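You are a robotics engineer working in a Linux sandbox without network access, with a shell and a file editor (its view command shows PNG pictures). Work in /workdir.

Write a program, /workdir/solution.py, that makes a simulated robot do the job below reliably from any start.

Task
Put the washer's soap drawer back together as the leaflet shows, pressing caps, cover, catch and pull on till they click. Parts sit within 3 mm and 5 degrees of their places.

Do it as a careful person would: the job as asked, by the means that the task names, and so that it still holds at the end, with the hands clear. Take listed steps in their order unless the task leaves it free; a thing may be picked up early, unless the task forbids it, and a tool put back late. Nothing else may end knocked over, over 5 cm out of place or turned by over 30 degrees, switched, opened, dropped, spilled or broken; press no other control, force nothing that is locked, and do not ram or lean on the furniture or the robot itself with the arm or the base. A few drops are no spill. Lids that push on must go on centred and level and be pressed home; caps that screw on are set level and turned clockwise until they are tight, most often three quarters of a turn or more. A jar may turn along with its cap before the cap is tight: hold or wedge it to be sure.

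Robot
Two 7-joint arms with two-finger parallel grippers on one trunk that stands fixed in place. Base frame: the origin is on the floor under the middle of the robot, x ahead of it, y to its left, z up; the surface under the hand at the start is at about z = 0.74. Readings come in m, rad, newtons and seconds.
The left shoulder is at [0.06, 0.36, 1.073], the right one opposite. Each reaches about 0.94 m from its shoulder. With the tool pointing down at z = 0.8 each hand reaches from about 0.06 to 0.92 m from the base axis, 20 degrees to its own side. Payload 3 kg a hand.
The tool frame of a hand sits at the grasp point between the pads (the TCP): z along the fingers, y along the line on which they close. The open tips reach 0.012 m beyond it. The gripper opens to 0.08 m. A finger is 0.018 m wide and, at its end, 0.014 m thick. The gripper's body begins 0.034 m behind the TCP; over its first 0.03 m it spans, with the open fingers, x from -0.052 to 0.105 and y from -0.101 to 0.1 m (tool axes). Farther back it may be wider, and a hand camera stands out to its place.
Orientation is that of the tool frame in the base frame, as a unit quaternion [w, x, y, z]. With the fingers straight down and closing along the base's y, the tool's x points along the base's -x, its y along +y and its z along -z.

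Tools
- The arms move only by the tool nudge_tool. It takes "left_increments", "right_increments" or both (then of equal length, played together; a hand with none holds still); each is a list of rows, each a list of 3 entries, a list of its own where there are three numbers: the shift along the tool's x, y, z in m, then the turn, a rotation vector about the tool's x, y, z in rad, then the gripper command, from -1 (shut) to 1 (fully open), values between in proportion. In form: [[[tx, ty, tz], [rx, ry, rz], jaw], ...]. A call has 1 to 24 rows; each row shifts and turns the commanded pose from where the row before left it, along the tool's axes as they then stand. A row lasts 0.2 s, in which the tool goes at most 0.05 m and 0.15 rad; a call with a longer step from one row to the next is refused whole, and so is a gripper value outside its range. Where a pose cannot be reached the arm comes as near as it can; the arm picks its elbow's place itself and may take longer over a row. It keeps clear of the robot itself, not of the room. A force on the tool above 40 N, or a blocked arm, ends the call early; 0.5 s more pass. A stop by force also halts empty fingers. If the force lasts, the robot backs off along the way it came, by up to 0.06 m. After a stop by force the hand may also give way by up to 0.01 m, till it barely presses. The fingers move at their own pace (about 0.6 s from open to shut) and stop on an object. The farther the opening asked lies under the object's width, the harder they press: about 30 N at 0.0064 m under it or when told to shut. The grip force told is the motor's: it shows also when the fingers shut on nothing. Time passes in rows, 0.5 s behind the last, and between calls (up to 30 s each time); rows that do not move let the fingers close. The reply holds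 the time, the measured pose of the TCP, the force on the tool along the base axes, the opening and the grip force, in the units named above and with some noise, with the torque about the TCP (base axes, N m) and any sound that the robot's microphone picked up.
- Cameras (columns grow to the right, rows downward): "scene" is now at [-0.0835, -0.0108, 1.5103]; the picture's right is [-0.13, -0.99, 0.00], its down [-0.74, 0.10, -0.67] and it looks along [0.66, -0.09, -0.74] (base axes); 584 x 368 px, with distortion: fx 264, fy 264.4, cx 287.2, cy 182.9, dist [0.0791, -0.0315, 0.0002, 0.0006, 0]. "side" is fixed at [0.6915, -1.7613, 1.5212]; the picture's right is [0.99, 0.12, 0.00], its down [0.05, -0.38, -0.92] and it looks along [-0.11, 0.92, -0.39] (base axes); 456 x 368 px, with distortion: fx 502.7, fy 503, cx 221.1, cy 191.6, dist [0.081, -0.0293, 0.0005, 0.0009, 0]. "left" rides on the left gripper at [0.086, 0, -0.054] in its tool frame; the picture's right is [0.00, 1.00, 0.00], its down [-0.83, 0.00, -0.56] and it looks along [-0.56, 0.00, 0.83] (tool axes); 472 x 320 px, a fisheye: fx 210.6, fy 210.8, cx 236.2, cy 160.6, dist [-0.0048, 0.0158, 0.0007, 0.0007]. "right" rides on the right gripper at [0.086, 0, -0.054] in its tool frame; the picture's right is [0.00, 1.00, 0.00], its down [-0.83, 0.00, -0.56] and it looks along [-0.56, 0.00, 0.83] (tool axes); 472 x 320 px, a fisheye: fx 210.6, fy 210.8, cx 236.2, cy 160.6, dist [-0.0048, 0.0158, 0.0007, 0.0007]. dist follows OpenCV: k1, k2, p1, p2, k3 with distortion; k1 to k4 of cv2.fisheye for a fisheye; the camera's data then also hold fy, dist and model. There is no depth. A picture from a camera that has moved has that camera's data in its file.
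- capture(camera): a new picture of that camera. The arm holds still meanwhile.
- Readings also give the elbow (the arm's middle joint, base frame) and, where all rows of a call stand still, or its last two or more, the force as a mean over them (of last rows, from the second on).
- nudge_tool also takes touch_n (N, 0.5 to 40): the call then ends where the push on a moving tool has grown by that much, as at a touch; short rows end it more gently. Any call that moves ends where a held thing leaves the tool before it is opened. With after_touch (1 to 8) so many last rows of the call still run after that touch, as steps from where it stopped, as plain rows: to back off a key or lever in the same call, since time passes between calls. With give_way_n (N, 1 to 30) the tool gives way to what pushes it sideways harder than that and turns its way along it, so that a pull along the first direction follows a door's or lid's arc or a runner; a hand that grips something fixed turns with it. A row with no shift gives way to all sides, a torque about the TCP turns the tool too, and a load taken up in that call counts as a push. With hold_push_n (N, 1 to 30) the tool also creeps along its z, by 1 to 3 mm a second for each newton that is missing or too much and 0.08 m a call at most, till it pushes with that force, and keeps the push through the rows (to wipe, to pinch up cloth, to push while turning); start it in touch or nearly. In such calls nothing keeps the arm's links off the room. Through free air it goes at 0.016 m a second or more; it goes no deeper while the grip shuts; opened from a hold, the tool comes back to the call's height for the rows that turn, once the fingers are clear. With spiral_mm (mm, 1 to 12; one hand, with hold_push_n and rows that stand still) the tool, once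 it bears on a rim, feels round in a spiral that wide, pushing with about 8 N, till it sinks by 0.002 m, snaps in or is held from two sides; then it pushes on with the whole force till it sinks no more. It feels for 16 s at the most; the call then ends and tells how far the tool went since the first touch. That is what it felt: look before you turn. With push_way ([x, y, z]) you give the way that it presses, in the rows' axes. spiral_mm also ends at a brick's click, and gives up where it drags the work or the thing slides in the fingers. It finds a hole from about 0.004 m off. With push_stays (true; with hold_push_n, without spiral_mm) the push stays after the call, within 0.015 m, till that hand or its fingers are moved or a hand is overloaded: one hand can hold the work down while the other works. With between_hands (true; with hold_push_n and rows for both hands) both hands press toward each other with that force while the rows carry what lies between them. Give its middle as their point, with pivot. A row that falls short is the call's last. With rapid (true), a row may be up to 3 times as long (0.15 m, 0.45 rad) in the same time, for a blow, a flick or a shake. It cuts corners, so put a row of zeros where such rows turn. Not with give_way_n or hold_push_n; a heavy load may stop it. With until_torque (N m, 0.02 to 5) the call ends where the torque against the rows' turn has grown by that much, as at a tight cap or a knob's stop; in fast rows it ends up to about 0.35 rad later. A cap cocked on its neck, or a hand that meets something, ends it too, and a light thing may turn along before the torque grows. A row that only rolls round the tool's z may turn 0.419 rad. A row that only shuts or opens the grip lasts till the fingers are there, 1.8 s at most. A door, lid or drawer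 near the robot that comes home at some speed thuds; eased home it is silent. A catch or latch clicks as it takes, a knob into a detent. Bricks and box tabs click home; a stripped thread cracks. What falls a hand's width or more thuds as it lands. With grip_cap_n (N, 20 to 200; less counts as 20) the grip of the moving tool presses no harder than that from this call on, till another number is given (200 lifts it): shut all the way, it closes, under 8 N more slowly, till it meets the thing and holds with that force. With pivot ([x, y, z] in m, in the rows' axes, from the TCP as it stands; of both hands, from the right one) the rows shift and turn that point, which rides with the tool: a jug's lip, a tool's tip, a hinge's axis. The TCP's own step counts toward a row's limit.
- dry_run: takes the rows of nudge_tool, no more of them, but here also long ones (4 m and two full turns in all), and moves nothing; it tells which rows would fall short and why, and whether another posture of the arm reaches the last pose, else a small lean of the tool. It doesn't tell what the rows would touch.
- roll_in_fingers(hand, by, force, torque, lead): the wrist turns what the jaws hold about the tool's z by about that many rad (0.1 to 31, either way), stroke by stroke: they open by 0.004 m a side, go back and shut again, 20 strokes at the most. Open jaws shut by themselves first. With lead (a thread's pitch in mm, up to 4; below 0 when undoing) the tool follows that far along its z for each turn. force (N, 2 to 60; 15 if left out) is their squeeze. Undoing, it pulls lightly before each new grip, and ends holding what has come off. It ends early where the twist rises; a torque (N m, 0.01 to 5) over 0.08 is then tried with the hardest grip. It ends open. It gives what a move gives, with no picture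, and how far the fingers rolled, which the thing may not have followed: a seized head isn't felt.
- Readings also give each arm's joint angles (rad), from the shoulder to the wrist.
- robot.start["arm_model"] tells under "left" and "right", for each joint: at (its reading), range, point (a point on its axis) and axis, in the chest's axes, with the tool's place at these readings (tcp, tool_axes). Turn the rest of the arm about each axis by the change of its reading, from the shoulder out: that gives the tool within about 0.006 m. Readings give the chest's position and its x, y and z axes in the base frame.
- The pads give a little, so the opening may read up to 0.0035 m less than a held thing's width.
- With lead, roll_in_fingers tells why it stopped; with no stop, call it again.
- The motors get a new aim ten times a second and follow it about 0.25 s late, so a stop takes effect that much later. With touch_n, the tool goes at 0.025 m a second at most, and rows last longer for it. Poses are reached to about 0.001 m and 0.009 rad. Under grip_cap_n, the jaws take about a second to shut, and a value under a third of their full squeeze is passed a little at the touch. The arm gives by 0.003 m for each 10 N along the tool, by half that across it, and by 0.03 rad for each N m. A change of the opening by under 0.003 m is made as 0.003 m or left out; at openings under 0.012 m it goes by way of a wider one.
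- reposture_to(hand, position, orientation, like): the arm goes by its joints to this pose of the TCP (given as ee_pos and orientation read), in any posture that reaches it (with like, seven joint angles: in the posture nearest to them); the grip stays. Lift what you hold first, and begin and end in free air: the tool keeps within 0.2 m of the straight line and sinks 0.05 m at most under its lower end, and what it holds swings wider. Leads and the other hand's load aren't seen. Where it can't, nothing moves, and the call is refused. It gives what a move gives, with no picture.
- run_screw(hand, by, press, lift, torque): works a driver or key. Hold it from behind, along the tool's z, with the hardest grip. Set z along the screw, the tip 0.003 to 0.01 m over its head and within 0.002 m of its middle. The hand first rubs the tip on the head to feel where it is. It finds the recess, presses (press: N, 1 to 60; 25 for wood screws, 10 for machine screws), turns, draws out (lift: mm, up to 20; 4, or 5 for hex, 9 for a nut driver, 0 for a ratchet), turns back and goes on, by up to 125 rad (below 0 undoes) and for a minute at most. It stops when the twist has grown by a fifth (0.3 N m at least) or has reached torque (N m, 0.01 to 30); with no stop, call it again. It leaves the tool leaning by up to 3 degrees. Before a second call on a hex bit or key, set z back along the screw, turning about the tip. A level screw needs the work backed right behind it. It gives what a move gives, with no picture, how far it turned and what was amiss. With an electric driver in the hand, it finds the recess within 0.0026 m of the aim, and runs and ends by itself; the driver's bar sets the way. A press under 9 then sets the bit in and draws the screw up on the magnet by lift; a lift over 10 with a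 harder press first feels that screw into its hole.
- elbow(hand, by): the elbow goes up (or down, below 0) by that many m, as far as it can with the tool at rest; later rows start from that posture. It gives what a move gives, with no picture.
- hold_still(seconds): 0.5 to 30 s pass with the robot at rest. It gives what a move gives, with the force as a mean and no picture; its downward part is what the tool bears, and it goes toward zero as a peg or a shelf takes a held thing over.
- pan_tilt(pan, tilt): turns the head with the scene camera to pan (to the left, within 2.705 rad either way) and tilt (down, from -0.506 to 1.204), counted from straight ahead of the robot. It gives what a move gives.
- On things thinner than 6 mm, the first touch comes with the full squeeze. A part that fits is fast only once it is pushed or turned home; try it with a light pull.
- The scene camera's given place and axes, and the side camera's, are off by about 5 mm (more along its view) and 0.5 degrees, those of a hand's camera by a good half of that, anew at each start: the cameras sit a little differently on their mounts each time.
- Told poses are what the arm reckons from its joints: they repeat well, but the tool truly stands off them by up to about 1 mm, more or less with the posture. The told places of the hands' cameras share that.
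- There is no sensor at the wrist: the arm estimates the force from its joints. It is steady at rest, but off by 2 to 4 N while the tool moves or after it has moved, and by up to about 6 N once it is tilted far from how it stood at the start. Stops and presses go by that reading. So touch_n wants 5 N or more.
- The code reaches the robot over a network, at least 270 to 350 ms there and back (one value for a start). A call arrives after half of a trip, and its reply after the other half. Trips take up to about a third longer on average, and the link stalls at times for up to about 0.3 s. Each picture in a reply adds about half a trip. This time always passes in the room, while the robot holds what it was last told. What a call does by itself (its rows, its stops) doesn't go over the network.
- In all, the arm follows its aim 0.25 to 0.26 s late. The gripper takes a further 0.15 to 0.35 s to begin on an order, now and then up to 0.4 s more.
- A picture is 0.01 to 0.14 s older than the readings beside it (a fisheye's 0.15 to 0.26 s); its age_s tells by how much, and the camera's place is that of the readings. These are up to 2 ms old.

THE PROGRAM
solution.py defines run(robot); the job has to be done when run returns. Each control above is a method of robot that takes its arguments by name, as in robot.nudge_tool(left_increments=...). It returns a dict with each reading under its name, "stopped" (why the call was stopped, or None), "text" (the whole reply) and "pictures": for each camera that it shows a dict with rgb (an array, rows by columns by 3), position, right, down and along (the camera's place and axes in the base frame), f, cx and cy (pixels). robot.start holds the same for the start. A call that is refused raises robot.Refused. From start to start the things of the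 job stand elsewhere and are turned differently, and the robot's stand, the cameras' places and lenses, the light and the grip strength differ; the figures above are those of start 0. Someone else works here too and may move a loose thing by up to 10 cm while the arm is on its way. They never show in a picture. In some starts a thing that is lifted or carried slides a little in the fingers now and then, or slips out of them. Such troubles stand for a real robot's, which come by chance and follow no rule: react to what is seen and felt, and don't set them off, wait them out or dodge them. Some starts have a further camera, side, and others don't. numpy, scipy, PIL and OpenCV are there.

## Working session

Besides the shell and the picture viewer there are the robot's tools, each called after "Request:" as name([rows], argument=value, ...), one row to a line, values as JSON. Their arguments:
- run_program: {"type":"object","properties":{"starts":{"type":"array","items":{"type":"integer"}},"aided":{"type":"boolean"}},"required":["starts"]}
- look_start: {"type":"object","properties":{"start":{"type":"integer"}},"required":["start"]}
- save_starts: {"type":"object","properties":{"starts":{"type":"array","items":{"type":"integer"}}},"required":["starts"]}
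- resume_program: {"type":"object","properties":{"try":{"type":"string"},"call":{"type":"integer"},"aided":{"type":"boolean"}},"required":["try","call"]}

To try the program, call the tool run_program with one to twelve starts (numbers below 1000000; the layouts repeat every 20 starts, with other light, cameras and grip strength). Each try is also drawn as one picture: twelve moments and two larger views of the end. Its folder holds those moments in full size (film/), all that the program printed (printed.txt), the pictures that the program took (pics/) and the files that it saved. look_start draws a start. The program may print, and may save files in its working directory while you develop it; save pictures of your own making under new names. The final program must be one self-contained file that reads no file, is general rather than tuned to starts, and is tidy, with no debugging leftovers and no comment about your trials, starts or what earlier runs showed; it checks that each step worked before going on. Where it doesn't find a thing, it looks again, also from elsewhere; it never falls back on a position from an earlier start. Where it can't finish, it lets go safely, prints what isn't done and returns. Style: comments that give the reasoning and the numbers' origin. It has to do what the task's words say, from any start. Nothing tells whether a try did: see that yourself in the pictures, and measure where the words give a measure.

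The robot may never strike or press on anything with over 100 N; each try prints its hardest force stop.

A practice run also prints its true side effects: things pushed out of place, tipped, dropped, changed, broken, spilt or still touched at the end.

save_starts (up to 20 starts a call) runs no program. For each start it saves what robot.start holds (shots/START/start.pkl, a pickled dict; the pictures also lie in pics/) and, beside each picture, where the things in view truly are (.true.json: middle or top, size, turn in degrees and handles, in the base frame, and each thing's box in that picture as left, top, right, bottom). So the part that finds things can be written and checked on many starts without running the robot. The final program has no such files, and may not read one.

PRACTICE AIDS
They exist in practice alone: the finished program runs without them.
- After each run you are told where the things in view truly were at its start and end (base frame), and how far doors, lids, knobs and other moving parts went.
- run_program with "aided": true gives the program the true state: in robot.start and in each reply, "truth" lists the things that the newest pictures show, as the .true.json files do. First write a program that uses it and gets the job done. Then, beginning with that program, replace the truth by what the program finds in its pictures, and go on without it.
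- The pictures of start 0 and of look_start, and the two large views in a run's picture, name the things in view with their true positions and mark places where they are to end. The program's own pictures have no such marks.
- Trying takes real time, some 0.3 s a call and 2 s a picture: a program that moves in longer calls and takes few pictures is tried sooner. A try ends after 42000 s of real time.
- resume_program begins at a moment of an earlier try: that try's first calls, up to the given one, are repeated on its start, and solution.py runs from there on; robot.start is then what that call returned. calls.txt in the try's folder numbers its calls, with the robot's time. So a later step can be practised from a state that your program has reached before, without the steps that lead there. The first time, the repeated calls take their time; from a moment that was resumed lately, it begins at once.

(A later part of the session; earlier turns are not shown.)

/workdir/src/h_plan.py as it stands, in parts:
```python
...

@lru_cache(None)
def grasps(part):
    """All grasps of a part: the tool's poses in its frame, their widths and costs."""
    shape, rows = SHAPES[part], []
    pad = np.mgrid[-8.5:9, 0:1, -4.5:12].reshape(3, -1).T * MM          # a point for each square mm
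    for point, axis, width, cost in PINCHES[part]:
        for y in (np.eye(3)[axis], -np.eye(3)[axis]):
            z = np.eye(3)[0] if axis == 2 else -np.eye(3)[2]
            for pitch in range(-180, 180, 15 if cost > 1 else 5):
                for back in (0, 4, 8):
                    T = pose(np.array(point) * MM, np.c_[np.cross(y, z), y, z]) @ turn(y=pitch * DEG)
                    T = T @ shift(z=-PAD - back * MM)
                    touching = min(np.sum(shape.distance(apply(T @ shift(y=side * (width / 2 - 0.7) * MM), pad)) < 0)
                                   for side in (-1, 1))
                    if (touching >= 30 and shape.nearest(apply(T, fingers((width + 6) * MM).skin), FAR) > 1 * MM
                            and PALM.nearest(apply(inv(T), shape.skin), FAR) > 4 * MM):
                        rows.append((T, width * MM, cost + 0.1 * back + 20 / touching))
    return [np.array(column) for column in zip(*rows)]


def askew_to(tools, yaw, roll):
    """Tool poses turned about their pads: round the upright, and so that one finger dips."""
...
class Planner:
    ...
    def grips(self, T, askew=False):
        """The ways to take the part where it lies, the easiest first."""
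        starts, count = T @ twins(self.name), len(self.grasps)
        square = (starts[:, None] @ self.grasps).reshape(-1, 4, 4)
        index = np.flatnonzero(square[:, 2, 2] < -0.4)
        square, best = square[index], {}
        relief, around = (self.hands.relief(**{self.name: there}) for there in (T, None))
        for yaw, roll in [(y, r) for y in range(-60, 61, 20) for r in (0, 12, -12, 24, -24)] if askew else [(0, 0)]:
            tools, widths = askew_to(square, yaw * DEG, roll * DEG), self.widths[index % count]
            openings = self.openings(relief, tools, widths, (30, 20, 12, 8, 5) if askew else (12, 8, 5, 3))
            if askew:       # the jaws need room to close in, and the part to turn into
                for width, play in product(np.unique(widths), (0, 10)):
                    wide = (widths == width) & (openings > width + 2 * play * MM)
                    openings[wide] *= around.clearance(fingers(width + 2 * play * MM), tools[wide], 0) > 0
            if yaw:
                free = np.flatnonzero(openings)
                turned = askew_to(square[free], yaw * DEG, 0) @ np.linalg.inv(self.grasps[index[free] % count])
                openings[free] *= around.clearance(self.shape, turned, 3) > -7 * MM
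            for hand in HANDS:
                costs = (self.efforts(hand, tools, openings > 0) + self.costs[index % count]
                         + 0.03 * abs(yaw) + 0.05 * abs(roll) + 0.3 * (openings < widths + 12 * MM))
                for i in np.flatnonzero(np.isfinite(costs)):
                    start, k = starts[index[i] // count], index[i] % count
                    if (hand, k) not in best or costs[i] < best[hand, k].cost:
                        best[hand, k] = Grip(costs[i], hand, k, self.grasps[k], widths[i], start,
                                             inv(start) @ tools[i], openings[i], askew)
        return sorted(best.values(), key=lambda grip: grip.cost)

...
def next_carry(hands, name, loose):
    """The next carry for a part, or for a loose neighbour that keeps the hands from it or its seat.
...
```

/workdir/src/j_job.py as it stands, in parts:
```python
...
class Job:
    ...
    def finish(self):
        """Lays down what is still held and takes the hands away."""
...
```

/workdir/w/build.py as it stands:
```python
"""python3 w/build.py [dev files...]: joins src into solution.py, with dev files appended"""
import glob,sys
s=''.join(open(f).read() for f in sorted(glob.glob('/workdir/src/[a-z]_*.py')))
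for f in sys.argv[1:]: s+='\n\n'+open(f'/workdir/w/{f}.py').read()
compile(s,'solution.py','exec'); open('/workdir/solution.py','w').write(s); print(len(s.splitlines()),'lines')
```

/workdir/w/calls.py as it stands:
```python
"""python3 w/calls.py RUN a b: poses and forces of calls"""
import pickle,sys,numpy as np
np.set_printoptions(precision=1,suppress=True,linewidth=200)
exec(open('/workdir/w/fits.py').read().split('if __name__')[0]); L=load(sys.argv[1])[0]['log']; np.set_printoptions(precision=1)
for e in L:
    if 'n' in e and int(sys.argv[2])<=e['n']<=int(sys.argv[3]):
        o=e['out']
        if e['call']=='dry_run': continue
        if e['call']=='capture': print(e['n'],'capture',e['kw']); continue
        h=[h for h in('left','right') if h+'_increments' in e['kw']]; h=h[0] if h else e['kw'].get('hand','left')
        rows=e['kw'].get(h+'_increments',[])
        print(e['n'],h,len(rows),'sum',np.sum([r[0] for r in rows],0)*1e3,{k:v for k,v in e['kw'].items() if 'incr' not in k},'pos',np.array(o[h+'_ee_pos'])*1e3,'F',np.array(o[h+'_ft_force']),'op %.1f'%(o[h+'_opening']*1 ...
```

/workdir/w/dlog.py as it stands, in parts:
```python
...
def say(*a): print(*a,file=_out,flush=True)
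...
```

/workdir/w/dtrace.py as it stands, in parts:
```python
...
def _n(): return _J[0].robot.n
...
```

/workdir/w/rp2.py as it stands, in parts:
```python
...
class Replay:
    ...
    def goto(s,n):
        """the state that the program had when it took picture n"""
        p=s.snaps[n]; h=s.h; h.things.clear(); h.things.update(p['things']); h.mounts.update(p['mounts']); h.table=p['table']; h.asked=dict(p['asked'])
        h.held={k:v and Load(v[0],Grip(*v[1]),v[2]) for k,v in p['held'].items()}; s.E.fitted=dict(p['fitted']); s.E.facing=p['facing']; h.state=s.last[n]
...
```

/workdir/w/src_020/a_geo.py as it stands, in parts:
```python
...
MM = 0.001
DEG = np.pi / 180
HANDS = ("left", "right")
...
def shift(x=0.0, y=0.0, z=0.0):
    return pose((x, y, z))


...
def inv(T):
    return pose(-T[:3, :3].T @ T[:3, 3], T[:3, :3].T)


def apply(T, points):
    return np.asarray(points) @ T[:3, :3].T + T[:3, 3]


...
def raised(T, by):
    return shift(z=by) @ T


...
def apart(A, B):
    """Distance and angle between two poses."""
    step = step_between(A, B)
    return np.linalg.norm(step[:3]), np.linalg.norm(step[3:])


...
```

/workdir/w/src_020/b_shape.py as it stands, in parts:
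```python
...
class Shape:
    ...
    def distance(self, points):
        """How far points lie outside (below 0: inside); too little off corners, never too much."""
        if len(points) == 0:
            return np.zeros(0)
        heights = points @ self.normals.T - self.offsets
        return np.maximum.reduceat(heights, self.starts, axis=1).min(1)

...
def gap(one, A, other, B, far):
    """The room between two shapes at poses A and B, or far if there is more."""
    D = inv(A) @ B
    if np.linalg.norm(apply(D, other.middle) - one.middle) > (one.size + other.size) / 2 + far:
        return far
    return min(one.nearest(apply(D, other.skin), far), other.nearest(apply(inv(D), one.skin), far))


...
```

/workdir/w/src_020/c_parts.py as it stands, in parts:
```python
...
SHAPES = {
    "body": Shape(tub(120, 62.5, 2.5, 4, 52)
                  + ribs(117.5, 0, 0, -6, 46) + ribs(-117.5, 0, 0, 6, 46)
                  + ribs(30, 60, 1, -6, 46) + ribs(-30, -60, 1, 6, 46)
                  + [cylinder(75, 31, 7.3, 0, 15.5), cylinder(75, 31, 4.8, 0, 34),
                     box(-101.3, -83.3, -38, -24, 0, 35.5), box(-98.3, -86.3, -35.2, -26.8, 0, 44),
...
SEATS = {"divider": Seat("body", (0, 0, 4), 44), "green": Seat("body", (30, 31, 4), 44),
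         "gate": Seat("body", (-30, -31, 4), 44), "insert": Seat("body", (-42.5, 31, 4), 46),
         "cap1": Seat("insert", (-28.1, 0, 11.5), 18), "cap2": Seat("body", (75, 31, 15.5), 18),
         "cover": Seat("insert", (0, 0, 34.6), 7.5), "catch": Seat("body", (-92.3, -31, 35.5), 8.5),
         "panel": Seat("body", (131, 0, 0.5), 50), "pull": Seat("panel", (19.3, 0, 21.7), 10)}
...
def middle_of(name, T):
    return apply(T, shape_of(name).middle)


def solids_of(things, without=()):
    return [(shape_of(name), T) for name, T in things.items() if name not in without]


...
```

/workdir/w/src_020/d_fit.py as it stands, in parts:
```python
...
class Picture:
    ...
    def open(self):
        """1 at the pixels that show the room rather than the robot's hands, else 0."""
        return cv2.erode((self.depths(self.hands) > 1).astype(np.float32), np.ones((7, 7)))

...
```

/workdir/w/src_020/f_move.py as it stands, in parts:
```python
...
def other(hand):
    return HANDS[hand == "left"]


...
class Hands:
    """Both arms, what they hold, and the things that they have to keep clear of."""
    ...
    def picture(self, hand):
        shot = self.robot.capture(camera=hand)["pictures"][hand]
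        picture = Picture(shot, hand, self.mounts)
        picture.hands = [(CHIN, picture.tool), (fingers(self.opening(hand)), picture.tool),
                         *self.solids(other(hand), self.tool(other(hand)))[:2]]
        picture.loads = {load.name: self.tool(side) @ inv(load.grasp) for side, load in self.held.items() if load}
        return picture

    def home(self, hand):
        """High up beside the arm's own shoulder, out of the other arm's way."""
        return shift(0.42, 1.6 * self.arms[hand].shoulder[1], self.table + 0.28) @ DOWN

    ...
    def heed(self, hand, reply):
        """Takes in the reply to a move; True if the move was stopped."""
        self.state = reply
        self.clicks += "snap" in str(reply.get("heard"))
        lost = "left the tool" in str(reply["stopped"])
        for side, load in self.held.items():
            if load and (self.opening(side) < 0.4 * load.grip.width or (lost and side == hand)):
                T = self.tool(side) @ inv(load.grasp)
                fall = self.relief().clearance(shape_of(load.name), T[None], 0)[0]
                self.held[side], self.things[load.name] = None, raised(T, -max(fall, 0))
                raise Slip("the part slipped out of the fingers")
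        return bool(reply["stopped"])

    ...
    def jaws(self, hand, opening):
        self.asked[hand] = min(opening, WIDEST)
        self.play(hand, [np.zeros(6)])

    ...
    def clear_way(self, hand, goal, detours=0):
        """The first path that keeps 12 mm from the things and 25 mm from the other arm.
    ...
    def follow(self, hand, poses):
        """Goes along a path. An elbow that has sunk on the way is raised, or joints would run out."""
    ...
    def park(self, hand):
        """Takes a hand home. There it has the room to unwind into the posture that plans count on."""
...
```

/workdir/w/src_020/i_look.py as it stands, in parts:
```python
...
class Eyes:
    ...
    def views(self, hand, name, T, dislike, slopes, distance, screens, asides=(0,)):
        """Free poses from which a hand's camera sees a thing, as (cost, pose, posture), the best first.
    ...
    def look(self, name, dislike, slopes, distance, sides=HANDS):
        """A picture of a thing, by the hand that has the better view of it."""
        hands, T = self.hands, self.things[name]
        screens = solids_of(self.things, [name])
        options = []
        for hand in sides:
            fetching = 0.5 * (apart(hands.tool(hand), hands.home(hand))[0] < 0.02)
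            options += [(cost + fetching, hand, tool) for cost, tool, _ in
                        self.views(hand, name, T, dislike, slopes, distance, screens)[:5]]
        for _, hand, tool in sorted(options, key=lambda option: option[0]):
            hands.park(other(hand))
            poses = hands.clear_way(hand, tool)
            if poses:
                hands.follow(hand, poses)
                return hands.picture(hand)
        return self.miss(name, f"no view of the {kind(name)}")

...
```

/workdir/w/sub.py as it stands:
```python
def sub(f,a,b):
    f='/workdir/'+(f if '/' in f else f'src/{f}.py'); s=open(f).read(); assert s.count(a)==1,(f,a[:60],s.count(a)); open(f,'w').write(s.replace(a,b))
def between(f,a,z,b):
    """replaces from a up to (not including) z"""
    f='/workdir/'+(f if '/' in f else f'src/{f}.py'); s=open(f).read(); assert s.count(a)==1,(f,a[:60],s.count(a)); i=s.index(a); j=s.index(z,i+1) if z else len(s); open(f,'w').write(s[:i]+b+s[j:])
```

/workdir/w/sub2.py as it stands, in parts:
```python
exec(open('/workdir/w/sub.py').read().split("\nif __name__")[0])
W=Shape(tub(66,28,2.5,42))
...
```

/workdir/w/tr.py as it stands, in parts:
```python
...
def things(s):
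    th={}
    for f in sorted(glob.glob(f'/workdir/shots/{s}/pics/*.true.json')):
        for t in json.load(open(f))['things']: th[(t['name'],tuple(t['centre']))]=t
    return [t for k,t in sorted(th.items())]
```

Request:
resume_program(try="020_start309", call=71, aided=true)

```text
start 309: the program ran to its end; ended at 377 s after 114 calls; force stops 0; side effects: none; picture: runs/023_start309/film.png
truly, at the start (base frame, m): white dispenser body middle [0.593, -0.13, 0.766], turned 69.0 degrees; long grey divider middle [0.888, 0.142, 0.769], turned -97.0 degrees; short green divider middle [0.803, 0.224, 0.772], turned -3.0 degrees; orange liquid gate middle [0.797, 0.103, 0.776], turned -3.0 degrees; light blue softener insert middle [0.823, -0.335, 0.761], turned 132.0 degrees; white front panel middle [0.725, -0.599, 0.775], turned -100.0 degrees; purple siphon cap middle [0.767, 0.004, 0.749], turned 163.0 degrees; purple siphon cap middle [0.73, -0.361, 0.749], turned -73.0 degrees; light blue softener cover middle [0.703, -0.45, 0.753], turned -2.0 degrees; red release catch middle [0.807, -0.091, 0.751], turned 116.0 degrees; silver drawer pull middle [0.858, -0.171, 0.75], turned -114.0 degrees
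truly, at the end (base frame, m): white dispenser body middle [0.592, -0.129, 0.766], turned 69.0 degrees; long grey divider middle [0.59, -0.134, 0.767], turned 69.0 degrees; short green divider middle [0.803, 0.224, 0.772], turned -3.0 degrees; orange liquid gate middle [0.797, 0.103, 0.776], turned -3.0 degrees; light blue softener insert middle [0.823, -0.335, 0.761], turned 132.0 degrees; white front panel middle [0.725, -0.599, 0.775], turned -100.0 degrees; purple siphon cap middle [0.767, 0.004, 0.749], turned 163.0 degrees; purple siphon cap middle [0.73, -0.361, 0.749], turned -73.0 degrees; light blue softener cover middle [0.703, -0.45, 0.753], turned -2.0 degrees; red release catch middle [0.807, -0.091, 0.751], turned 116.0 degrees; silver drawer pull middle [0.858, -0.171, 0.75], turned -114.0 degrees
Not fitted: green, gate, insert, cap1, cap2, cover, catch, panel, pull.
```

```bash
cd /workdir; grep "CARRY\|TROUBLE\|DONE\|STOP\|locate div" runs/023_start309/out.txt | cut -c1-160; cat > w/ddrop2.py <<'EOF'
# practice only: lets go of parts early in a carry, over the open table
_rng=[None]; _dropped={}
_follow=Hands.follow
def _drop_follow(self,hand,poses):
    import sys
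    load=self.held[hand]
    if _rng[0] is None: _rng[0]=np.random.default_rng(int(abs(self.robot.start['left_ee_pos'][0])*1e4)+7)
    if poses and load and load.name not in _dropped and sys._getframe(3).f_code.co_name in('align','put_down'):
        _dropped[load.name]=True
        far=np.array([np.linalg.norm((T-self.things['body'])[:2,3]) for T in poses])
        ks=[k for k in range(7,len(poses)) if far[:k+1].min()>0.19]
        if ks and _rng[0].random()<DROP_CHANCE.get(load.name,0.4):
            k=ks[int(len(ks)*_rng[0].random()**2)]
            _follow(self,hand,poses[:k+1]); say(f'[{_n()}] DROP {load.name} {far[k]*1e3:.0f} mm from the body')
            self.held[hand]=None; self.jaws(hand,load.grip.width+0.02); self.held[hand]=load; self.jaws(hand,0)
    return _follow(self,hand,poses)
Hands.follow=_drop_follow
DROP_CHANCE={'green':1,'gate':1}
_fit_part=Job.fit_part
def _go_on(self,name):
    ok=SEATS[name].base in ('body',*self.eyes.fitted) and _fit_part(self,name)
    if not ok:
        if any(self.hands.held.values()): self.finish()
        self.unsure=True
    return ok or name!='divider'
Job.fit_part=_go_on
ROUNDS=11
EOF
python3 w/build.py dlog dtrace ddrop2; cat w/sum.py
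```

```text
  [56] locate divider 0.84/0.56 moved 0.7 up [ 0.04 -1.    0.01] err [-0.2 -0.6 -0.8]
[68] CARRY divider right pitch 2>-1 pass askew False width 46 open 70 t=145
[85] CARRY divider left pitch 0>0 seat askew False width 4 open 24 t=178
  [111] locate divider 0.80/0.00 moved 0.6 up [0. 0. 1.] err [0.5 0.5 0.1]
[111] DONE divider t=222
2501 lines
"""python3 w/sum.py NNN: short account of each try"""
import glob,sys,re
for d in sorted(glob.glob(f'/workdir/runs/{sys.argv[1]}_start*'),key=lambda d:int(d.split('start')[1])):
    out=[]
    for l in open(d+'/out.txt'):
        n=re.search(r'\[(\d+)\]',l); n=n and n.group(1)
        if 'CARRY' in l: w=l.split(); out.append(f'{w[2]}{"~" if w[8]=="True" else ""}:{w[6]}@{n}' if w[6]!='seat' else f'{w[2]}@{n}')
        elif 'TROUBLE' in l: out.append(f'\n   !!{n} '+l.split('TROUBLE ')[1].strip().replace('<advance','').replace('<fit_part','').replace('<run','')+';')
        elif 'DROP' in l: out.append(f'\n   DROP@{n} '+' '.join(l.split()[2:4]))
        elif 'HUNT' in l: out.append(f'hunt@{n}:'+l.split()[3])
        elif 'PRESS' in l: out.append('press')
        elif 'heard' in l: out.append('*'+l.split('heard')[1].strip())
        elif 'sink left' in l and out and 'stop' in l: out.append(l.split()[3].split('.')[0])
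        elif 'DONE' in l: out.append('|')
        elif ' dry ' in l: out.append('dry:'+('meet' if 'meet' in l else l.split('(')[1].split(':')[1][:22]))
        elif 'NO OBS' in l or l.startswith('memory') or 'REFUSED' in l or 'SHORT' in l or 'FAILED' in l or 'Error' in l or l.startswith('end'): out.append(l.strip()[:110])
        elif 'LOST' in l: out.append('LOST:'+','.join(re.findall(r'(\w+):LOST',l)))
    print(d.split('start')[1],' '.join(out)[:int(sys.argv[2]) if len(sys.argv)>2 else 1200])
```

Request:
run_program(starts=[220,225,229,231,233,236,237,239], aided=true)

```text
start 220: the program ran to its end; ended at 1307 s after 759 calls; force stops 0; side effects: none; picture: runs/024_start220/film.png
truly, at the start (base frame, m): white dispenser body middle [0.556, -0.08, 0.766], turned -121.0 degrees; long grey divider middle [0.697, 0.268, 0.767], turned -153.0 degrees; short green divider middle [0.572, 0.328, 0.772], turned -25.0 degrees; orange liquid gate middle [0.522, 0.218, 0.776], turned -25.0 degrees; light blue softener insert middle [0.785, -0.341, 0.761], turned 85.0 degrees; white front panel middle [0.624, -0.593, 0.775], turned 121.0 degrees; purple siphon cap middle [0.763, -0.245, 0.749], turned 9.0 degrees; purple siphon cap middle [0.677, 0.095, 0.749], turned -158.0 degrees; light blue softener cover middle [0.441, -0.376, 0.753], turned 33.0 degrees; red release catch middle [0.746, -0.196, 0.751], turned -72.0 degrees; silver drawer pull middle [0.703, -0.335, 0.75], turned 169.0 degrees; wooden drying rack middle [0.579, 0.258, 0.751], turned -115.0 degrees
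truly, at the end (base frame, m): white dispenser body middle [0.554, -0.083, 0.766], turned -121.0 degrees; long grey divider middle [0.556, -0.079, 0.767], turned 59.0 degrees; short green divider middle [0.568, -0.12, 0.77], turned 59.0 degrees; orange liquid gate middle [0.546, -0.038, 0.774], turned 59.0 degrees; light blue softener insert middle [0.605, -0.057, 0.765], turned -121.0 degrees; white front panel middle [0.485, -0.199, 0.776], turned -121.0 degrees; purple siphon cap middle [0.544, -0.159, 0.77], turned 19.0 degrees; purple siphon cap middle [0.619, -0.033, 0.769], turned 123.0 degrees; light blue softener cover middle [0.605, -0.057, 0.792], turned 59.0 degrees; red release catch middle [0.577, 0.016, 0.787], turned -123.0 degrees; silver drawer pull middle [0.48, -0.208, 0.773], turned -121.0 degrees
The drawer is together.

start 225: the program ran to its end; ended at 1578 s after 884 calls; force stops 0; side effects: none; picture: runs/024_start225/film.png
truly, at the start (base frame, m): white dispenser body middle [0.476, -0.057, 0.766], turned 52.0 degrees; long grey divider middle [0.784, 0.31, 0.763], turned -93.0 degrees; short green divider middle [0.63, 0.41, 0.772], turned 0.0 degrees; orange liquid gate middle [0.63, 0.29, 0.776], turned 0.0 degrees; light blue softener insert middle [0.433, -0.275, 0.761], turned -164.0 degrees; white front panel middle [0.765, -0.411, 0.775], turned -75.0 degrees; purple siphon cap middle [0.508, 0.394, 0.749], turned -133.0 degrees; purple siphon cap middle [0.664, 0.075, 0.749], turned -14.0 degrees; light blue softener cover middle [0.802, -0.289, 0.753], turned 3.0 degrees; red release catch middle [0.705, -0.01, 0.751], turned -168.0 degrees; silver drawer pull middle [0.73, -0.134, 0.75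], turned 136.0 degrees; wooden drying rack middle [0.665, 0.35, 0.751], turned -90.0 degrees
truly, at the end (base frame, m): white dispenser body middle [0.478, -0.056, 0.766], turned 52.0 degrees; long grey divider middle [0.476, -0.059, 0.767], turned 52.0 degrees; short green divider middle [0.47, -0.017, 0.769], turned 53.0 degrees; orange liquid gate middle [0.481, -0.102, 0.774], turned 52.0 degrees; light blue softener insert middle [0.425, -0.074, 0.765], turned 52.0 degrees; white front panel middle [0.561, 0.05, 0.776], turned 52.0 degrees; purple siphon cap middle [0.497, 0.018, 0.77], turned 112.0 degrees; purple siphon cap middle [0.408, -0.097, 0.769], turned -135.0 degrees; light blue softener cover middle [0.425, -0.074, 0.792], turned -128.0 degrees; red release catch middle [0.443, -0.151, 0.787], turned 52.0 degrees; silver drawer pull middle [0.567, 0.058, 0.773], turned 51.0 degrees; wooden drying rack middle [0.665, 0.35, 0.751], turned -90.0 degrees
The drawer is together.

start 229: the program ran to its end; ended at 2193 s after 1247 calls; force stops 0; side effects: none; picture: runs/024_start229/film.png
truly, at the start (base frame, m): white dispenser body middle [0.593, -0.13, 0.766], turned 69.0 degrees; long grey divider middle [0.888, 0.142, 0.769], turned -97.0 degrees; short green divider middle [0.803, 0.224, 0.772], turned -3.0 degrees; orange liquid gate middle [0.797, 0.103, 0.776], turned -3.0 degrees; light blue softener insert middle [0.823, -0.335, 0.761], turned 132.0 degrees; white front panel middle [0.725, -0.599, 0.775], turned -100.0 degrees; purple siphon cap middle [0.767, 0.004, 0.749], turned 163.0 degrees; purple siphon cap middle [0.73, -0.361, 0.749], turned -73.0 degrees; light blue softener cover middle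 [0.703, -0.45, 0.753], turned -2.0 degrees; red release catch middle [0.807, -0.091, 0.751], turned 116.0 degrees; silver drawer pull middle [0.858, -0.171, 0.75], turned -114.0 degrees
truly, at the end (base frame, m): white dispenser body middle [0.592, -0.128, 0.766], turned 69.0 degrees; long grey divider middle [0.591, -0.132, 0.767], turned 69.0 degrees; short green divider middle [0.572, -0.093, 0.769], turned -111.0 degrees; orange liquid gate middle [0.61, -0.171, 0.774], turned 69.0 degrees; light blue softener insert middle [0.546, -0.16, 0.765], turned 69.0 degrees; white front panel middle [0.64, -0.002, 0.776], turned 69.0 degrees; purple siphon cap middle [0.588, -0.051, 0.77], turned -14.0 degrees; light blue softener cover middle [0.546, -0.16, 0.792], turned 69.0 degrees; red release catch middle [0.945, -0.034, 0.75], turned 91.0 degrees; silver drawer pull middle [0.644, 0.008, 0.773], turned -111.0 degrees
Not fitted: catch.

start 231: the program ran to its end; ended at 1587 s after 867 calls; force stops 0; side effects: none; picture: runs/024_start231/film.png
truly, at the start (base frame, m): white dispenser body middle [0.589, -0.01, 0.766], turned -70.0 degrees; long grey divider middle [0.777, 0.266, 0.763], turned 58.0 degrees; short green divider middle [0.659, 0.436, 0.772], turned -11.0 degrees; orange liquid gate middle [0.637, 0.318, 0.776], turned -11.0 degrees; light blue softener insert middle [0.575, -0.245, 0.761], turned 116.0 degrees; white front panel middle [0.509, -0.398, 0.775], turned 91.0 degrees; purple siphon cap middle [0.737, 0.045, 0.749], turned -48.0 degrees; purple siphon cap middle [0.722, 0.112, 0.749], turned 0.0 degrees; light blue softener cover middle [0.784, -0.142, 0.753], turned -98.0 degrees; red release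 catch middle [0.786, 0.046, 0.751], turned 113.0 degrees; silver drawer pull middle [0.902, -0.342, 0.75], turned 177.0 degrees; wooden drying rack middle [0.682, 0.37, 0.751], turned -101.0 degrees; leaflet middle [1.007, 0.012, 0.873], turned -88.0 degrees
truly, at the end (base frame, m): white dispenser body middle [0.594, -0.012, 0.766], turned -70.0 degrees; long grey divider middle [0.592, -0.008, 0.767], turned -70.0 degrees; short green divider middle [0.632, -0.024, 0.769], turned -69.0 degrees; orange liquid gate middle [0.553, 0.01, 0.774], turned 111.0 degrees; light blue softener insert middle [0.607, 0.043, 0.765], turned -69.0 degrees; white front panel middle [0.642, -0.138, 0.776], turned -70.0 degrees; purple siphon cap middle [0.648, -0.067, 0.77], turned -113.0 degrees; light blue softener cover middle [0.607, 0.043, 0.792], turned -69.0 degrees; red release catch middle [0.531, 0.068, 0.787], turned 111.0 degrees; silver drawer pull middle [0.645, -0.148, 0.773], turned 110.0 degrees; wooden drying rack middle [0.68, 0.371, 0.751], turned -101.0 degrees
The drawer is together.

start 233: the program ran to its end; ended at 1359 s after 771 calls; force stops 0; side effects: none; picture: runs/024_start233/film.png
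truly, at the start (base frame, m): white dispenser body middle [0.52, -0.105, 0.766], turned -93.0 degrees; long grey divider middle [0.714, 0.292, 0.769], turned -93.0 degrees; short green divider middle [0.646, 0.355, 0.772], turned -3.0 degrees; orange liquid gate middle [0.641, 0.235, 0.776], turned -3.0 degrees; light blue softener insert middle [0.494, -0.336, 0.761], turned 104.0 degrees; white front panel middle [0.686, -0.551, 0.775], turned -152.0 degrees; purple siphon cap middle [0.517, 0.14, 0.749], turned 111.0 degrees; purple siphon cap middle [0.724, 0.143, 0.749], turned 110.0 degrees; light blue softener cover middle [0.649, -0.295, 0.753], turned 14.0 degrees; red release catch middle [0.666, -0.166, 0.751], turned 68.0 degrees; silver drawer pull middle [0.717, 0.041, 0.75], turned 117.0 degrees; wooden drying rack middle [0.679, 0.293, 0.751], turned -93.0 degrees; leaflet middle [0.939, -0.031, 0.873], turned -86.0 degrees
truly, at the end (base frame, m): white dispenser body middle [0.522, -0.109, 0.766], turned -94.0 degrees; long grey divider middle [0.522, -0.104, 0.767], turned 86.0 degrees; short green divider middle [0.55, -0.136, 0.769], turned 86.0 degrees; orange liquid gate middle [0.493, -0.072, 0.774], turned 87.0 degrees; light blue softener insert middle [0.556, -0.064, 0.765], turned -93.0 degrees; white front panel middle [0.513, -0.244, 0.776], turned -94.0 degrees; purple siphon cap middle [0.548, -0.181, 0.77], turned -54.0 degrees; light blue softener cover middle [0.556, -0.064, 0.792], turned 87.0 degrees; red release catch middle [0.497, -0.011, 0.787], turned 86.0 degrees; silver drawer pull middle [0.513, -0.254, 0.773], turned -94.0 degrees
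The drawer is together.

start 236: the program ran to its end; ended at 1199 s after 707 calls; force stops 0; side effects: none; picture: runs/024_start236/film.png
truly, at the start (base frame, m): white dispenser body middle [0.504, -0.137, 0.766], turned -126.0 degrees; long grey divider middle [0.757, 0.127, 0.769], turned -121.0 degrees; short green divider middle [0.728, 0.214, 0.772], turned -31.0 degrees; orange liquid gate middle [0.666, 0.111, 0.776], turned -31.0 degrees; light blue softener insert middle [0.487, -0.355, 0.761], turned 144.0 degrees; white front panel middle [0.772, -0.644, 0.775], turned 49.0 degrees; purple siphon cap middle [0.686, -0.091, 0.749], turned 32.0 degrees; purple siphon cap middle [0.69, -0.252, 0.749], turned 106.0 degrees; light blue softener cover middle [0.667, -0.433, 0.753], turned -121.0 degrees; red release catch middle [0.542, 0.105, 0.751], turned 177.0 degrees; silver drawer pull middle [0.746, -0.28, 0.75], turned -175.0 degrees; wooden drying rack middle [0.727, 0.145, 0.751], turned -121.0 degrees
truly, at the end (base frame, m): white dispenser body middle [0.503, -0.138, 0.766], turned -126.0 degrees; long grey divider middle [0.506, -0.134, 0.767], turned 54.0 degrees; short green divider middle [0.513, -0.177, 0.77], turned 54.0 degrees; orange liquid gate middle [0.498, -0.092, 0.774], turned -125.0 degrees; light blue softener insert middle [0.556, -0.117, 0.765], turned -125.0 degrees; white front panel middle [0.424, -0.248, 0.776], turned -126.0 degrees; purple siphon cap middle [0.487, -0.214, 0.77], turned 119.0 degrees; light blue softener cover middle [0.556, -0.117, 0.792], turned -125.0 degrees; red release catch middle [0.534, -0.042, 0.787], turned -125.0 degrees; silver drawer pull middle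 [0.418, -0.257, 0.773], turned -126.0 degrees
The drawer is together.

start 237: the program ran to its end; ended at 1466 s after 831 calls; force stops 0; side effects: none; picture: runs/024_start237/film.png
truly, at the start (base frame, m): white dispenser body middle [0.526, 0.02, 0.766], turned 108.0 degrees; long grey divider middle [0.538, 0.457, 0.763], turned 93.0 degrees; short green divider middle [0.663, 0.428, 0.772], turned 10.0 degrees; orange liquid gate middle [0.685, 0.31, 0.776], turned 10.0 degrees; light blue softener insert middle [0.589, -0.243, 0.761], turned -118.0 degrees; white front panel middle [0.646, -0.458, 0.775], turned -166.0 degrees; purple siphon cap middle [0.69, -0.001, 0.749], turned 167.0 degrees; purple siphon cap middle [0.759, 0.179, 0.749], turned -161.0 degrees; light blue softener cover middle [0.818, -0.32, 0.753], turned 35.0 degrees; red release catch middle [0.711, -0.262, 0.751], turned 121.0 degrees; silver drawer pull middle [0.759, -0.094, 0.75], turned -34.0 degrees; wooden drying rack middle [0.709, 0.376, 0.751], turned -80.0 degrees
truly, at the end (base frame, m): white dispenser body middle [0.527, 0.015, 0.766], turned 108.0 degrees; long grey divider middle [0.529, 0.012, 0.767], turned -72.0 degrees; short green divider middle [0.491, 0.03, 0.77], turned 109.0 degrees; orange liquid gate middle [0.568, -0.008, 0.774], turned 108.0 degrees; light blue softener insert middle [0.513, -0.04, 0.765], turned 108.0 degrees; white front panel middle [0.485, 0.144, 0.776], turned 108.0 degrees; purple siphon cap middle [0.476, 0.073, 0.77], turned 111.0 degrees; light blue softener cover middle [0.513, -0.04, 0.792], turned 108.0 degrees; red release catch middle [0.587, -0.066, 0.787], turned 108.0 degrees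; silver drawer pull middle [0.482, 0.154, 0.773], turned -72.0 degrees; wooden drying rack middle [0.708, 0.375, 0.751], turned -80.0 degrees
The drawer is together.

start 239: the program ran to its end; ended at 1206 s after 734 calls; force stops 0; side effects: none; picture: runs/024_start239/film.png
truly, at the start (base frame, m): white dispenser body middle [0.52, 0.016, 0.766], turned 50.0 degrees; long grey divider middle [0.723, 0.469, 0.763], turned -39.0 degrees; short green divider middle [0.508, 0.358, 0.772], turned 3.0 degrees; orange liquid gate middle [0.514, 0.238, 0.776], turned 3.0 degrees; light blue softener insert middle [0.602, -0.308, 0.761], turned 109.0 degrees; white front panel middle [0.64, -0.438, 0.775], turned -87.0 degrees; purple siphon cap middle [0.763, 0.084, 0.749], turned -117.0 degrees; purple siphon cap middle [0.787, -0.113, 0.749], turned 37.0 degrees; light blue softener cover middle [0.732, -0.3, 0.753], turned 61.0 degrees; red release catch middle [0.775, -0.177, 0.751], turned -95.0 degrees; silver drawer pull middle [0.752, 0.145, 0.75], turned 88.0 degrees; wooden drying rack middle [0.546, 0.3, 0.751], turned -87.0 degrees
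truly, at the end (base frame, m): white dispenser body middle [0.521, 0.017, 0.766], turned 51.0 degrees; long grey divider middle [0.519, 0.013, 0.767], turned -129.0 degrees; short green divider middle [0.513, 0.056, 0.77], turned 51.0 degrees; orange liquid gate middle [0.523, -0.03, 0.774], turned 51.0 degrees; light blue softener insert middle [0.467, 0.0, 0.765], turned 51.0 degrees; white front panel middle [0.607, 0.12, 0.776], turned 51.0 degrees; purple siphon cap middle [0.542, 0.091, 0.77], turned 2.0 degrees; purple siphon cap middle [0.449, -0.022, 0.769], turned -118.0 degrees; light blue softener cover middle [0.467, 0.0, 0.792], turned 51.0 degrees; red release catch middle [0.484, -0.078, 0.787], turned -130.0 degrees; silver drawer pull middle [0.614, 0.128, 0.773], turned 51.0 degrees; wooden drying rack middle [0.547, 0.3, 0.751], turned -86.0 degrees
The drawer is together.
```

```bash
cd /workdir; python3 w/sum.py 024 2500 | sed 's/\*\[.snap.\]/*/g; s/press/p/g; s/ in heed<play<[a-z_<]*//; s/the part slipped out of the fingers/slip/' | cut -c1-330
```

```text
220 divider@71 -0 | green@114 
   DROP@116 green 305 
   !!118 slip in heed<<genexpr><play<jaws; green@136 0 | gate@180 
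   DROP@182 gate 240 
   !!184 slip in heed<<genexpr><play<jaws; -1 gate:pass@209 gate@225 -0 | insert@268 
   DROP@270 insert 250 
   !!272 slip in heed<<genexpr><play<jaws; insert@290 0 | cap1:table@339 0 cap1@365 1 *snap | cap2:table@418 hunt@441:0.33 
   !!441 the cap is not where it was in miss<accept<_acc<inspect; cap2:table@487 0 cap2@514 1 *snap | cover@556 
   DROP@558 cover 212 
   !!560 slip in heed<<genexpr><play<jaws; cover@578 0 *snap | catch@631 1 *snap | panel@678 0 | pull@718 p 0 *snap | end 759 1395 memory 271
225 divider@70 
   DROP@72 divider 209 
   !!74 slip in heed<<genexpr><play<jaws; divider:pass@98 
   !!100 slip in heed<<genexpr><play<follow; divider:pass@124 divider@140 0 | green@185 
   DROP@187 green 387 
   !!189 slip in heed<<genexpr><play<jaws; -1 green:pass@214 green@231 0 | hunt@273:0.68 gate@284 
   DROP@286 gate 358 
   !!288 slip in heed<<genexpr><play<jaws; hunt@302:0.85 gate:table@320 -1 -1 gate:pass@349 gate@365 0 | insert@408 
   DROP@410 insert 232 
   !!412 slip in heed<<genexpr><play<jaws; insert@430 -0 | -1 cap1:table@477 -1 cap1@505 18 1 *snap | -1 cap2:table@562 -0 cap2@590 1 *snap | cover~:table@631 
   DROP@633 cover 211 *thud 
   !!635 slip in heed<<genexpr><play<jaws; cover@655 1 *snap | catch@705 1 *snap | panel@751 
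   DROP@753 panel 338 *thud 
   !!755 slip in heed<<genexpr><play<jaws; panel~:pass@779 panel@794 1 | pull@837 p 1 *snap | end 884 1666 memory 275
229 divider~:table@69 1 divider@97 -0 | green@142 
   DROP@144 green 400 
   !!146 slip in heed<<genexpr><play<jaws; green:pass@171 green@188 0 | gate@234 
   DROP@236 gate 302 
   !!238 slip in heed<<genexpr><play<jaws; hunt@252:0.87 gate:pass@269 gate@287 -0 | insert@331 
   DROP@333 insert 256 *thud 
   !!335 slip in heed<<genexpr><play<jaws; insert@353 5 p 1 | cap1:table@412 2 -1 cap1:table@447 -0 cap1@474 2 *snap | cap2:table@519 
   DROP@521 cap2 254 *thud 
   !!523 slip in heed<<genexpr><play<jaws; -0 cap2:table@548 3 -1 cap2:table@585 0 -0 cap2:table@612 1 cap2@638 2 *snap | cover@681 1 *snap | catch@725 
   DROP@727 catch 221 
   !!729 slip in heed<<genexpr><play<jaws; hunt@743:0.78 
   !!743 no view of the catch in miss<look<inspect; LOST:catch hunt@785:0.40 
   !!785 the catch is not where it was in miss<accept<_acc<inspect; LOST:catch 
   !!813 no view of the catch in miss<look<inspect; 
   !!841 no view of the catch in miss<look<inspect; LOST:catch hunt@882:0.43 hunt@894:0.22 
   !!894 the catch is not where it was in miss<accept<_acc<inspect; 
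   !!922 no view of the catch in miss<look<inspect; 
   !!950 no view of the catch in miss<look<inspect; LOST:catch hunt@991:0.43 hunt@1003:0.22 
   !!1003 the catch is not where it was in miss<accept<_acc<inspect; 
   !!1031 no view of the catch in miss<look<inspect; 
   !!1059 no view of the catch in miss<look<inspect; [1059] FAILED catch t=1898 LOST:catch panel@1104 48 -0 | 
   !!1153 slip in heed<<genexpr><play<line; 
   !!1154 the hand was stopped in line<lift<rise; LOST:catch pull@1201 p 1 *snap | end 1247 2174 memory 269
231 divider@70 | green@113 
   DROP@115 green 438 
   !!117 slip in heed<<genexpr><play<jaws; hunt@131:0.76 green@148 2 | gate@191 
   DROP@193 gate 299 
   !!195 slip in heed<<genexpr><play<jaws; gate@213 0 | insert@257 0 | cap1:table@298 0 -1 cap1:table@326 -2 cap1@352 19 21 2 *snap | cap2:table@406 1 cap2:table@432 -1 cap2@458 1 *snap | cover@503 1 *snap | catch@550 2 *snap | panel@596 
   DROP@598 panel 410 
   !!600 slip in heed<<genexpr><play<jaws; panel~:pass@630 panel@646 50 0 | 2 
   !!693 the grasp missed in pick<_go_on; 0 
   !!742 the grasp missed in pick<_go_on; pull~:table@790 -0 pull@819 p 2 *snap | end 867 1611 memory 280
233 divider@71 
   DROP@73 divider 242 *thud 
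   !!75 slip in heed<<genexpr><play<jaws; divider@93 -0 | green@136 
   DROP@138 green 359 
   !!140 slip in heed<<genexpr><play<jaws; hunt@154:0.88 gate:table@171 
   DROP@173 gate 356 
   !!175 slip in heed<<genexpr><play<jaws; gate:table@199 -0 green:table@225 1 green:pass@254 green@271 0 | gate@314 -0 | insert@357 
   DROP@359 insert 206 
   !!361 slip in heed<<genexpr><play<jaws; insert@379 0 | cap1:table@421 -0 cap1@447 1 *snap | cap2:table@495 1 -0 cap2:table@522 -2 cap2@549 19 1 *snap | cover@598 1 *snap | catch@639 1 *snap | panel@683 0 | pull@725 p 1 *snap | end 771 1436 memory 270
236 divider@70 -0 | green@111 
   DROP@113 green 381 
   !!115 slip in heed<<genexpr><play<jaws; green@133 0 | gate@177 
   DROP@179 gate 282 
   !!181 slip in heed<<genexpr><play<jaws; gate:pass@206 gate@223 0 | insert@266 0 | cap1:table@309 0 -1 cap1:table@336 -1 cap1@362 2 *snap | -0 cap2:table@416 2 cap2@445 18 19 19 19 2 *snap | cover@508 
   DROP@510 cover 307 
   !!512 slip in heed<<genexpr><play<jaws; cover@530 2 *snap | catch@577 2 *snap | panel@621 0 | pull@662 p *snap 0 | end 707 1310 memory 271
237 
   !!39 the views of the body do not agree in calibrate<survey<look_round; divider@108 -0 | green@148 
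   DROP@150 green 316 
   !!152 slip in heed<<genexpr><play<jaws; green@176 | gate@219 
   DROP@221 gate 297 
   !!223 slip in heed<<genexpr><play<jaws; gate@241 0 | insert@287 
   DROP@289 insert 281 
   !!291 slip in heed<<genexpr><play<jaws; insert@309 -0 | -1 cap1:table@359 1 cap1@389 1 *snap | cap2:table@435 *thud 
   !!437 slip in heed<<genexpr><play<follow; hunt@451:0.59 cap2:table@468 0 -1 cap2:table@501 
   !!503 slip in heed<<genexpr><play<follow; hunt@518:0.73 -0 cap2:table@536 -2 cap2@562 19 1 *snap | cover@610 
   DROP@612 cover 442 
   !!614 slip in heed<<genexpr><play<jaws; cover@632 6 5 1 *snap | catch@686 2 *snap | panel@727 0 | pull@767 
   DROP@769 pull 196 *thud 
   !!771 slip in heed<<genexpr><play<jaws; pull@791 p 1 *snap | end 831 1508 memory 273
239 divider@70 
   DROP@72 divider 455 *thud 
   !!74 slip in heed<<genexpr><play<jaws; divider@92 -0 | green@132 
   DROP@134 green 207 
   !!136 slip in heed<<genexpr><play<jaws; green@156 0 | gate@201 
   DROP@203 gate 224 
   !!205 slip in heed<<genexpr><play<jaws; gate@223 | insert@269 -0 | -0 cap1:table@310 
   DROP@312 cap1 211 
   !!314 slip in heed<<genexpr><play<jaws; cap1:table@341 0 -0 cap1:table@368 -0 cap1@394 2 *snap | cap2:table@436 -1 cap2@462 2 *snap | cover@505 
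   DROP@507 cover 301 *thud 
   !!509 slip in heed<<genexpr><play<jaws; cover@527 1 *snap | catch@571 1 *snap | panel@612 
   DROP@614 panel 231 *thud 
   !!616 slip in heed<<genexpr><play<jaws; panel@634 6 p 1 | pull@691 p 2 *snap | end 734 1303 memory 268
```

```bash
cd /workdir; awk '/DONE panel/,/CARRY pull/' runs/024_start231/out.txt | grep -v survey | cut -c1-170; python3 w/calls.py 024_start231 686 694 | cut -c1-190; cat > /tmp/c.py <<'EOF'
exec(open('/workdir/w/rp2.py').read())
R=Replay('024_start229'); R.goto(max(k for k in R.snaps if k<=743)); h=R.h
f=[f for f in R.fits if f['items'][0][0]=='catch' and f['n']<=743][-1]; h.things['catch']=T=f['items'][0][1]
print(middle_of('catch',T),T[2,:3],gap(SHAPES['catch'],T,SHAPES['leaflet'],h.things['leaflet'],0.2))
for slopes,far in (((50,65),0.163),((50,65,35),0.26)):
    print([len(R.E.views(hd,'catch',T,lambda x:0*x,slopes,far,[])) for hd in HANDS])
try: c=next_carry(h,'catch',['catch','panel','pull']); print(c.goal,c.grip.hand,(c.grip.start@c.grip.approach)[:3,2],c.grip.askew)
except Trouble as e: print(e)
EOF
python3 /tmp/c.py
```

```text
[674] DONE panel t=1324
  [681] locate pull 0.79/0.61 moved 1.7 up [-0.03 -0.    1.  ] err [ 0.3 -1.3  0.2]
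[681] pick pull
  [686] pick fit pull moved [ 2.3  0.2 -0.2  0.1 -5.3 -0.1] sup [0.79] [276] err [ 1.7 -1.2  0.2]
  [690] sink left 2.1 xy [-0.6 -0.5] stop
  [693] close False 41.4 of 17.0
[693] TROUBLE the grasp missed in pick<advance<fit_part<_go_on
  [712] unwound left 1.00 to 0.36
  [730] locate pull 0.85/0.71 moved 1.5 up [-0.03 -0.    1.  ] err [ 0.5 -0.9 -0.5]
[730] pick pull
  [735] pick fit pull moved [-1.  -0.2 -0.  -0.6  0.5  0. ] sup [0.67] [284] err [ 1.4 -1.   0.3]
  [739] sink left 0.2 xy [-0.4 -0.1] stop
  [742] close False 40.7 of 17.0
[742] TROUBLE the grasp missed in pick<advance<fit_part<_go_on
  [760] unwound left 0.71 to 0.26
  [778] locate pull 0.81/0.67 moved 1.3 up [-0.04 -0.    1.  ] err [ 0.3 -1.2  0. ]
[778] pick pull
  [783] pick fit pull moved [-1.1 -0.2  0.5 -0.5  0.  -0.1] sup [0.93] [181] err [ 1.4 -1.3  1. ]
  [787] sink left -1.9 xy [-0.6 -0.4] 
  [789] close True 16.0 of 17.0
[790] CARRY pull right pitch 43>45 table askew True width 17 open 77 t=1462
686 capture {'camera': 'right'}
687 right 2 sum [ 1.3 -0.1  0.7] {} pos [ 900.4 -343.4  810.5] F [-1.   0.9  1.5] op 40.7  
688 right 4 sum [-0.4  9.5 15.2] {'touch_n': 6} pos [ 900.6 -343.2  792.4] F [-2.3  0.   1.8] op 40.7  
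689 right 4 sum [-0.1  9.6 15. ] {'touch_n': 6} pos [ 900.3 -342.4  774.4] F [-2.3 -0.9  1.7] op 40.7  
690 right 4 sum [0.7 5.6 9.3] {'touch_n': 6} pos [ 899.6 -343.5  768.7] F [-1.   0.7  2.5] op 40.7 stopped in row 4 (right hand): the force on the tool changed 
691 right 1 sum [-0.  -0.3 -0.4] {} pos [ 899.8 -343.3  768.7] F [-1.1  0.6  2.4] op 40.7  
692 right 1 sum [0. 0. 0.] {} pos [ 899.8 -343.4  768.8] F [-1.5  0.5  1.3] op 0.0  
693 right 1 sum [0. 0. 0.] {} pos [ 899.9 -343.3  768.9] F [-1.5  0.6  1.5] op 41.4  
694 right 8 sum [ -0.4 -43.9 -72. ] {} pos [ 899.9 -342.7  853. ] F [-1.4 -0.6  0.9] op 41.4  
[ 0.95 -0.03  0.75] [-0.01 -1.   -0.  ] -0.0006412295443752325
[0, 0]
[14, 21]
no grasp within reach
```

```bash
cd /workdir; cat > /tmp/e.py <<'EOF'
exec(open('/workdir/w/sub.py').read())
sub('h_plan','''@lru_cache(None)
def grasps(part):
    """All grasps of a part: the tool's poses in its frame, their widths and costs."""
    shape, rows = SHAPES[part], []
    pad = np.mgrid[-8.5:9, 0:1, -4.5:12].reshape(3, -1).T * MM          # a point for each square mm
''','''def bite(shape, grasp, width):
    """On how many square mm the worse of the two pads holds a shape."""
    pad = np.mgrid[-8.5:9, 0:1, -4.5:12].reshape(3, -1).T * MM
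    return min(np.sum(shape.distance(apply(grasp @ shift(y=side * (width / 2 - 0.7 * MM)), pad)) < 0)
               for side in (-1, 1))


@lru_cache(None)
def grasps(part):
    """All grasps of a part: the tool's poses in its frame, their widths and costs."""
    shape, rows = SHAPES[part], []
''')
sub('h_plan','''                    touching = min(np.sum(shape.distance(apply(T @ shift(y=side * (width / 2 - 0.7) * MM), pad)) < 0)
                                   for side in (-1, 1))
''','''                    touching = bite(shape, T, width * MM)
''')
sub('h_plan','''        square, best = square[index], {}
''','''        square, widths, best = square[index], self.widths[index % count], {}
        # Where one finger dips, the other rises by as much, and must not pass over the part.
        biting = {roll: np.array([bite(self.shape, inv(start) @ raised(tool, width / 2 * np.sin(roll * DEG)), width)
                                  for start, tool, width in zip(starts[index // count], square, widths)]) >= 20
                  for roll in (12, 24) if askew}
''')
sub('h_plan','''            tools, widths = askew_to(square, yaw * DEG, roll * DEG), self.widths[index % count]
            openings = self.openings(relief, tools, widths, (30, 20, 12, 8, 5) if askew else (12, 8, 5, 3))
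''','''            tools = askew_to(square, yaw * DEG, roll * DEG)
            openings = self.openings(relief, tools, widths, (30, 20, 12, 8, 5) if askew else (12, 8, 5, 3))
            if roll:
                openings *= biting[abs(roll)]
''')
sub('i_look','''        """A picture of a thing, by the hand that has the better view of it."""
        hands, T = self.hands, self.things[name]
        screens = solids_of(self.things, [name])
        options = []
        for hand in sides:
            fetching = 0.5 * (apart(hands.tool(hand), hands.home(hand))[0] < 0.02)
            options += [(cost + fetching, hand, tool) for cost, tool, _ in
                        self.views(hand, name, T, dislike, slopes, distance, screens)[:5]]
        for _, hand, tool in sorted(options, key=lambda option: option[0]):
            hands.park(other(hand))
            poses = hands.clear_way(hand, tool)
            if poses:
                hands.follow(hand, poses)
                return hands.picture(hand)
''','''        """A picture of a thing, by the hand that has the better view; if need be from farther back."""
        hands, T = self.hands, self.things[name]
        screens = solids_of(self.things, [name])
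        for stand in ((slopes, distance), ((50, 35), distance + 0.1)):
            options = []
            for hand in sides:
                fetching = 0.5 * (apart(hands.tool(hand), hands.home(hand))[0] < 0.02)
                options += [(cost + fetching, hand, tool) for cost, tool, _ in
                            self.views(hand, name, T, dislike, *stand, screens)[:5]]
            for _, hand, tool in sorted(options, key=lambda option: option[0]):
                hands.park(other(hand))
                poses = hands.clear_way(hand, tool)
                if poses:
                    hands.follow(hand, poses)
                    return hands.picture(hand)
''')
EOF
python3 /tmp/e.py; (timeout 570 python3 w/t3.py 0 1 2 3 4 5 6 7 8 9 > /tmp/a1.txt 2>&1 & timeout 570 python3 w/t3.py 10 11 12 13 14 15 16 17 18 19 > /tmp/a2.txt 2>&1; wait); cat /tmp/a1.txt /tmp/a2.txt | sed 's/([0-9]*s)//g; s/ \(divider\|green\|gate\|insert\|cover\|catch\|panel\|pull\):[lr]\b\( \|$\)/ /g; s/ \(divider\|green\|gate\|insert\|cover\|catch\|panel\|pull\):[lr]\b\( \|$\)/ /g' | cut -c1-200
```

```text
0 insert:r cap1:l-25>55 l cap2:r-25>55 l pull:r
1 insert:r cap1:r10>10 l-20>55 l cap2:r>0 l-20>55 l cover:r-5 
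2 insert:l cap1:l>0 l45>-35 r cap2:l40>40 r-20>55 r catch:r-5 
3 insert:r cap1:r10>10 l-20>55 l cap2:r>0 l-20>55 l pull:r
4 insert:r cap1:l>0 l-20>55 l cap2:l-25>55 l pull:r
5 insert:l cap1:l-25>55 r cap2:r>0 l-20>55 r cover:r~40>0 r 
6 insert:r cap1:l-20>55 l cap2:l5>5 l-20>55 l panel:r-5 
7 insert:l cap1:l~40>0 l45>-35 l cap2:l>0 l45>-35 l pull:r
8 insert:r cap1:l45>-35 l cap2:l>0 l-20>55 l pull:r
9 divider:l-5~24>-5 r cap1:r45>-35 l cap2:l5>5 l-20>55 l pull:r10
10 insert:r cap1:l>0 r45>-30 l cap2:l>0 l40>-35 l pull:l
11 insert:l cap1:l>0 l45>-35 l cap2:l>0 l45>-35 l catch:l-5 pull:r~24>0 l
12 insert:r5 cap1:l-25>55 l cap2:l-20>55 l pull:r
13 insert:r cap1:l40>-35 l cap2:l>0 l-20>55 l pull:l
14 insert:r cap1:l-5>-5 l45>-35 l cap2:l10>10 l45>-35 l cover:r-15>-15 r catch:l-5 
15 insert:r cap1:r-25>55 l cap2:l-25>55 l panel:r5 pull:r~24>0 r
16 insert:r cap1:l>0 l-20>55 l cap2:r-25>55 l pull:r
17 insert:r cap1:r-20>55 l cap2:l-20>55 l pull:r
18 insert:l cap1:l>0 l45>-35 l cap2:l45>-35 l pull:r
19 insert:r cap1:l-25>55 l cap2:r-25>55 l pull:l
```

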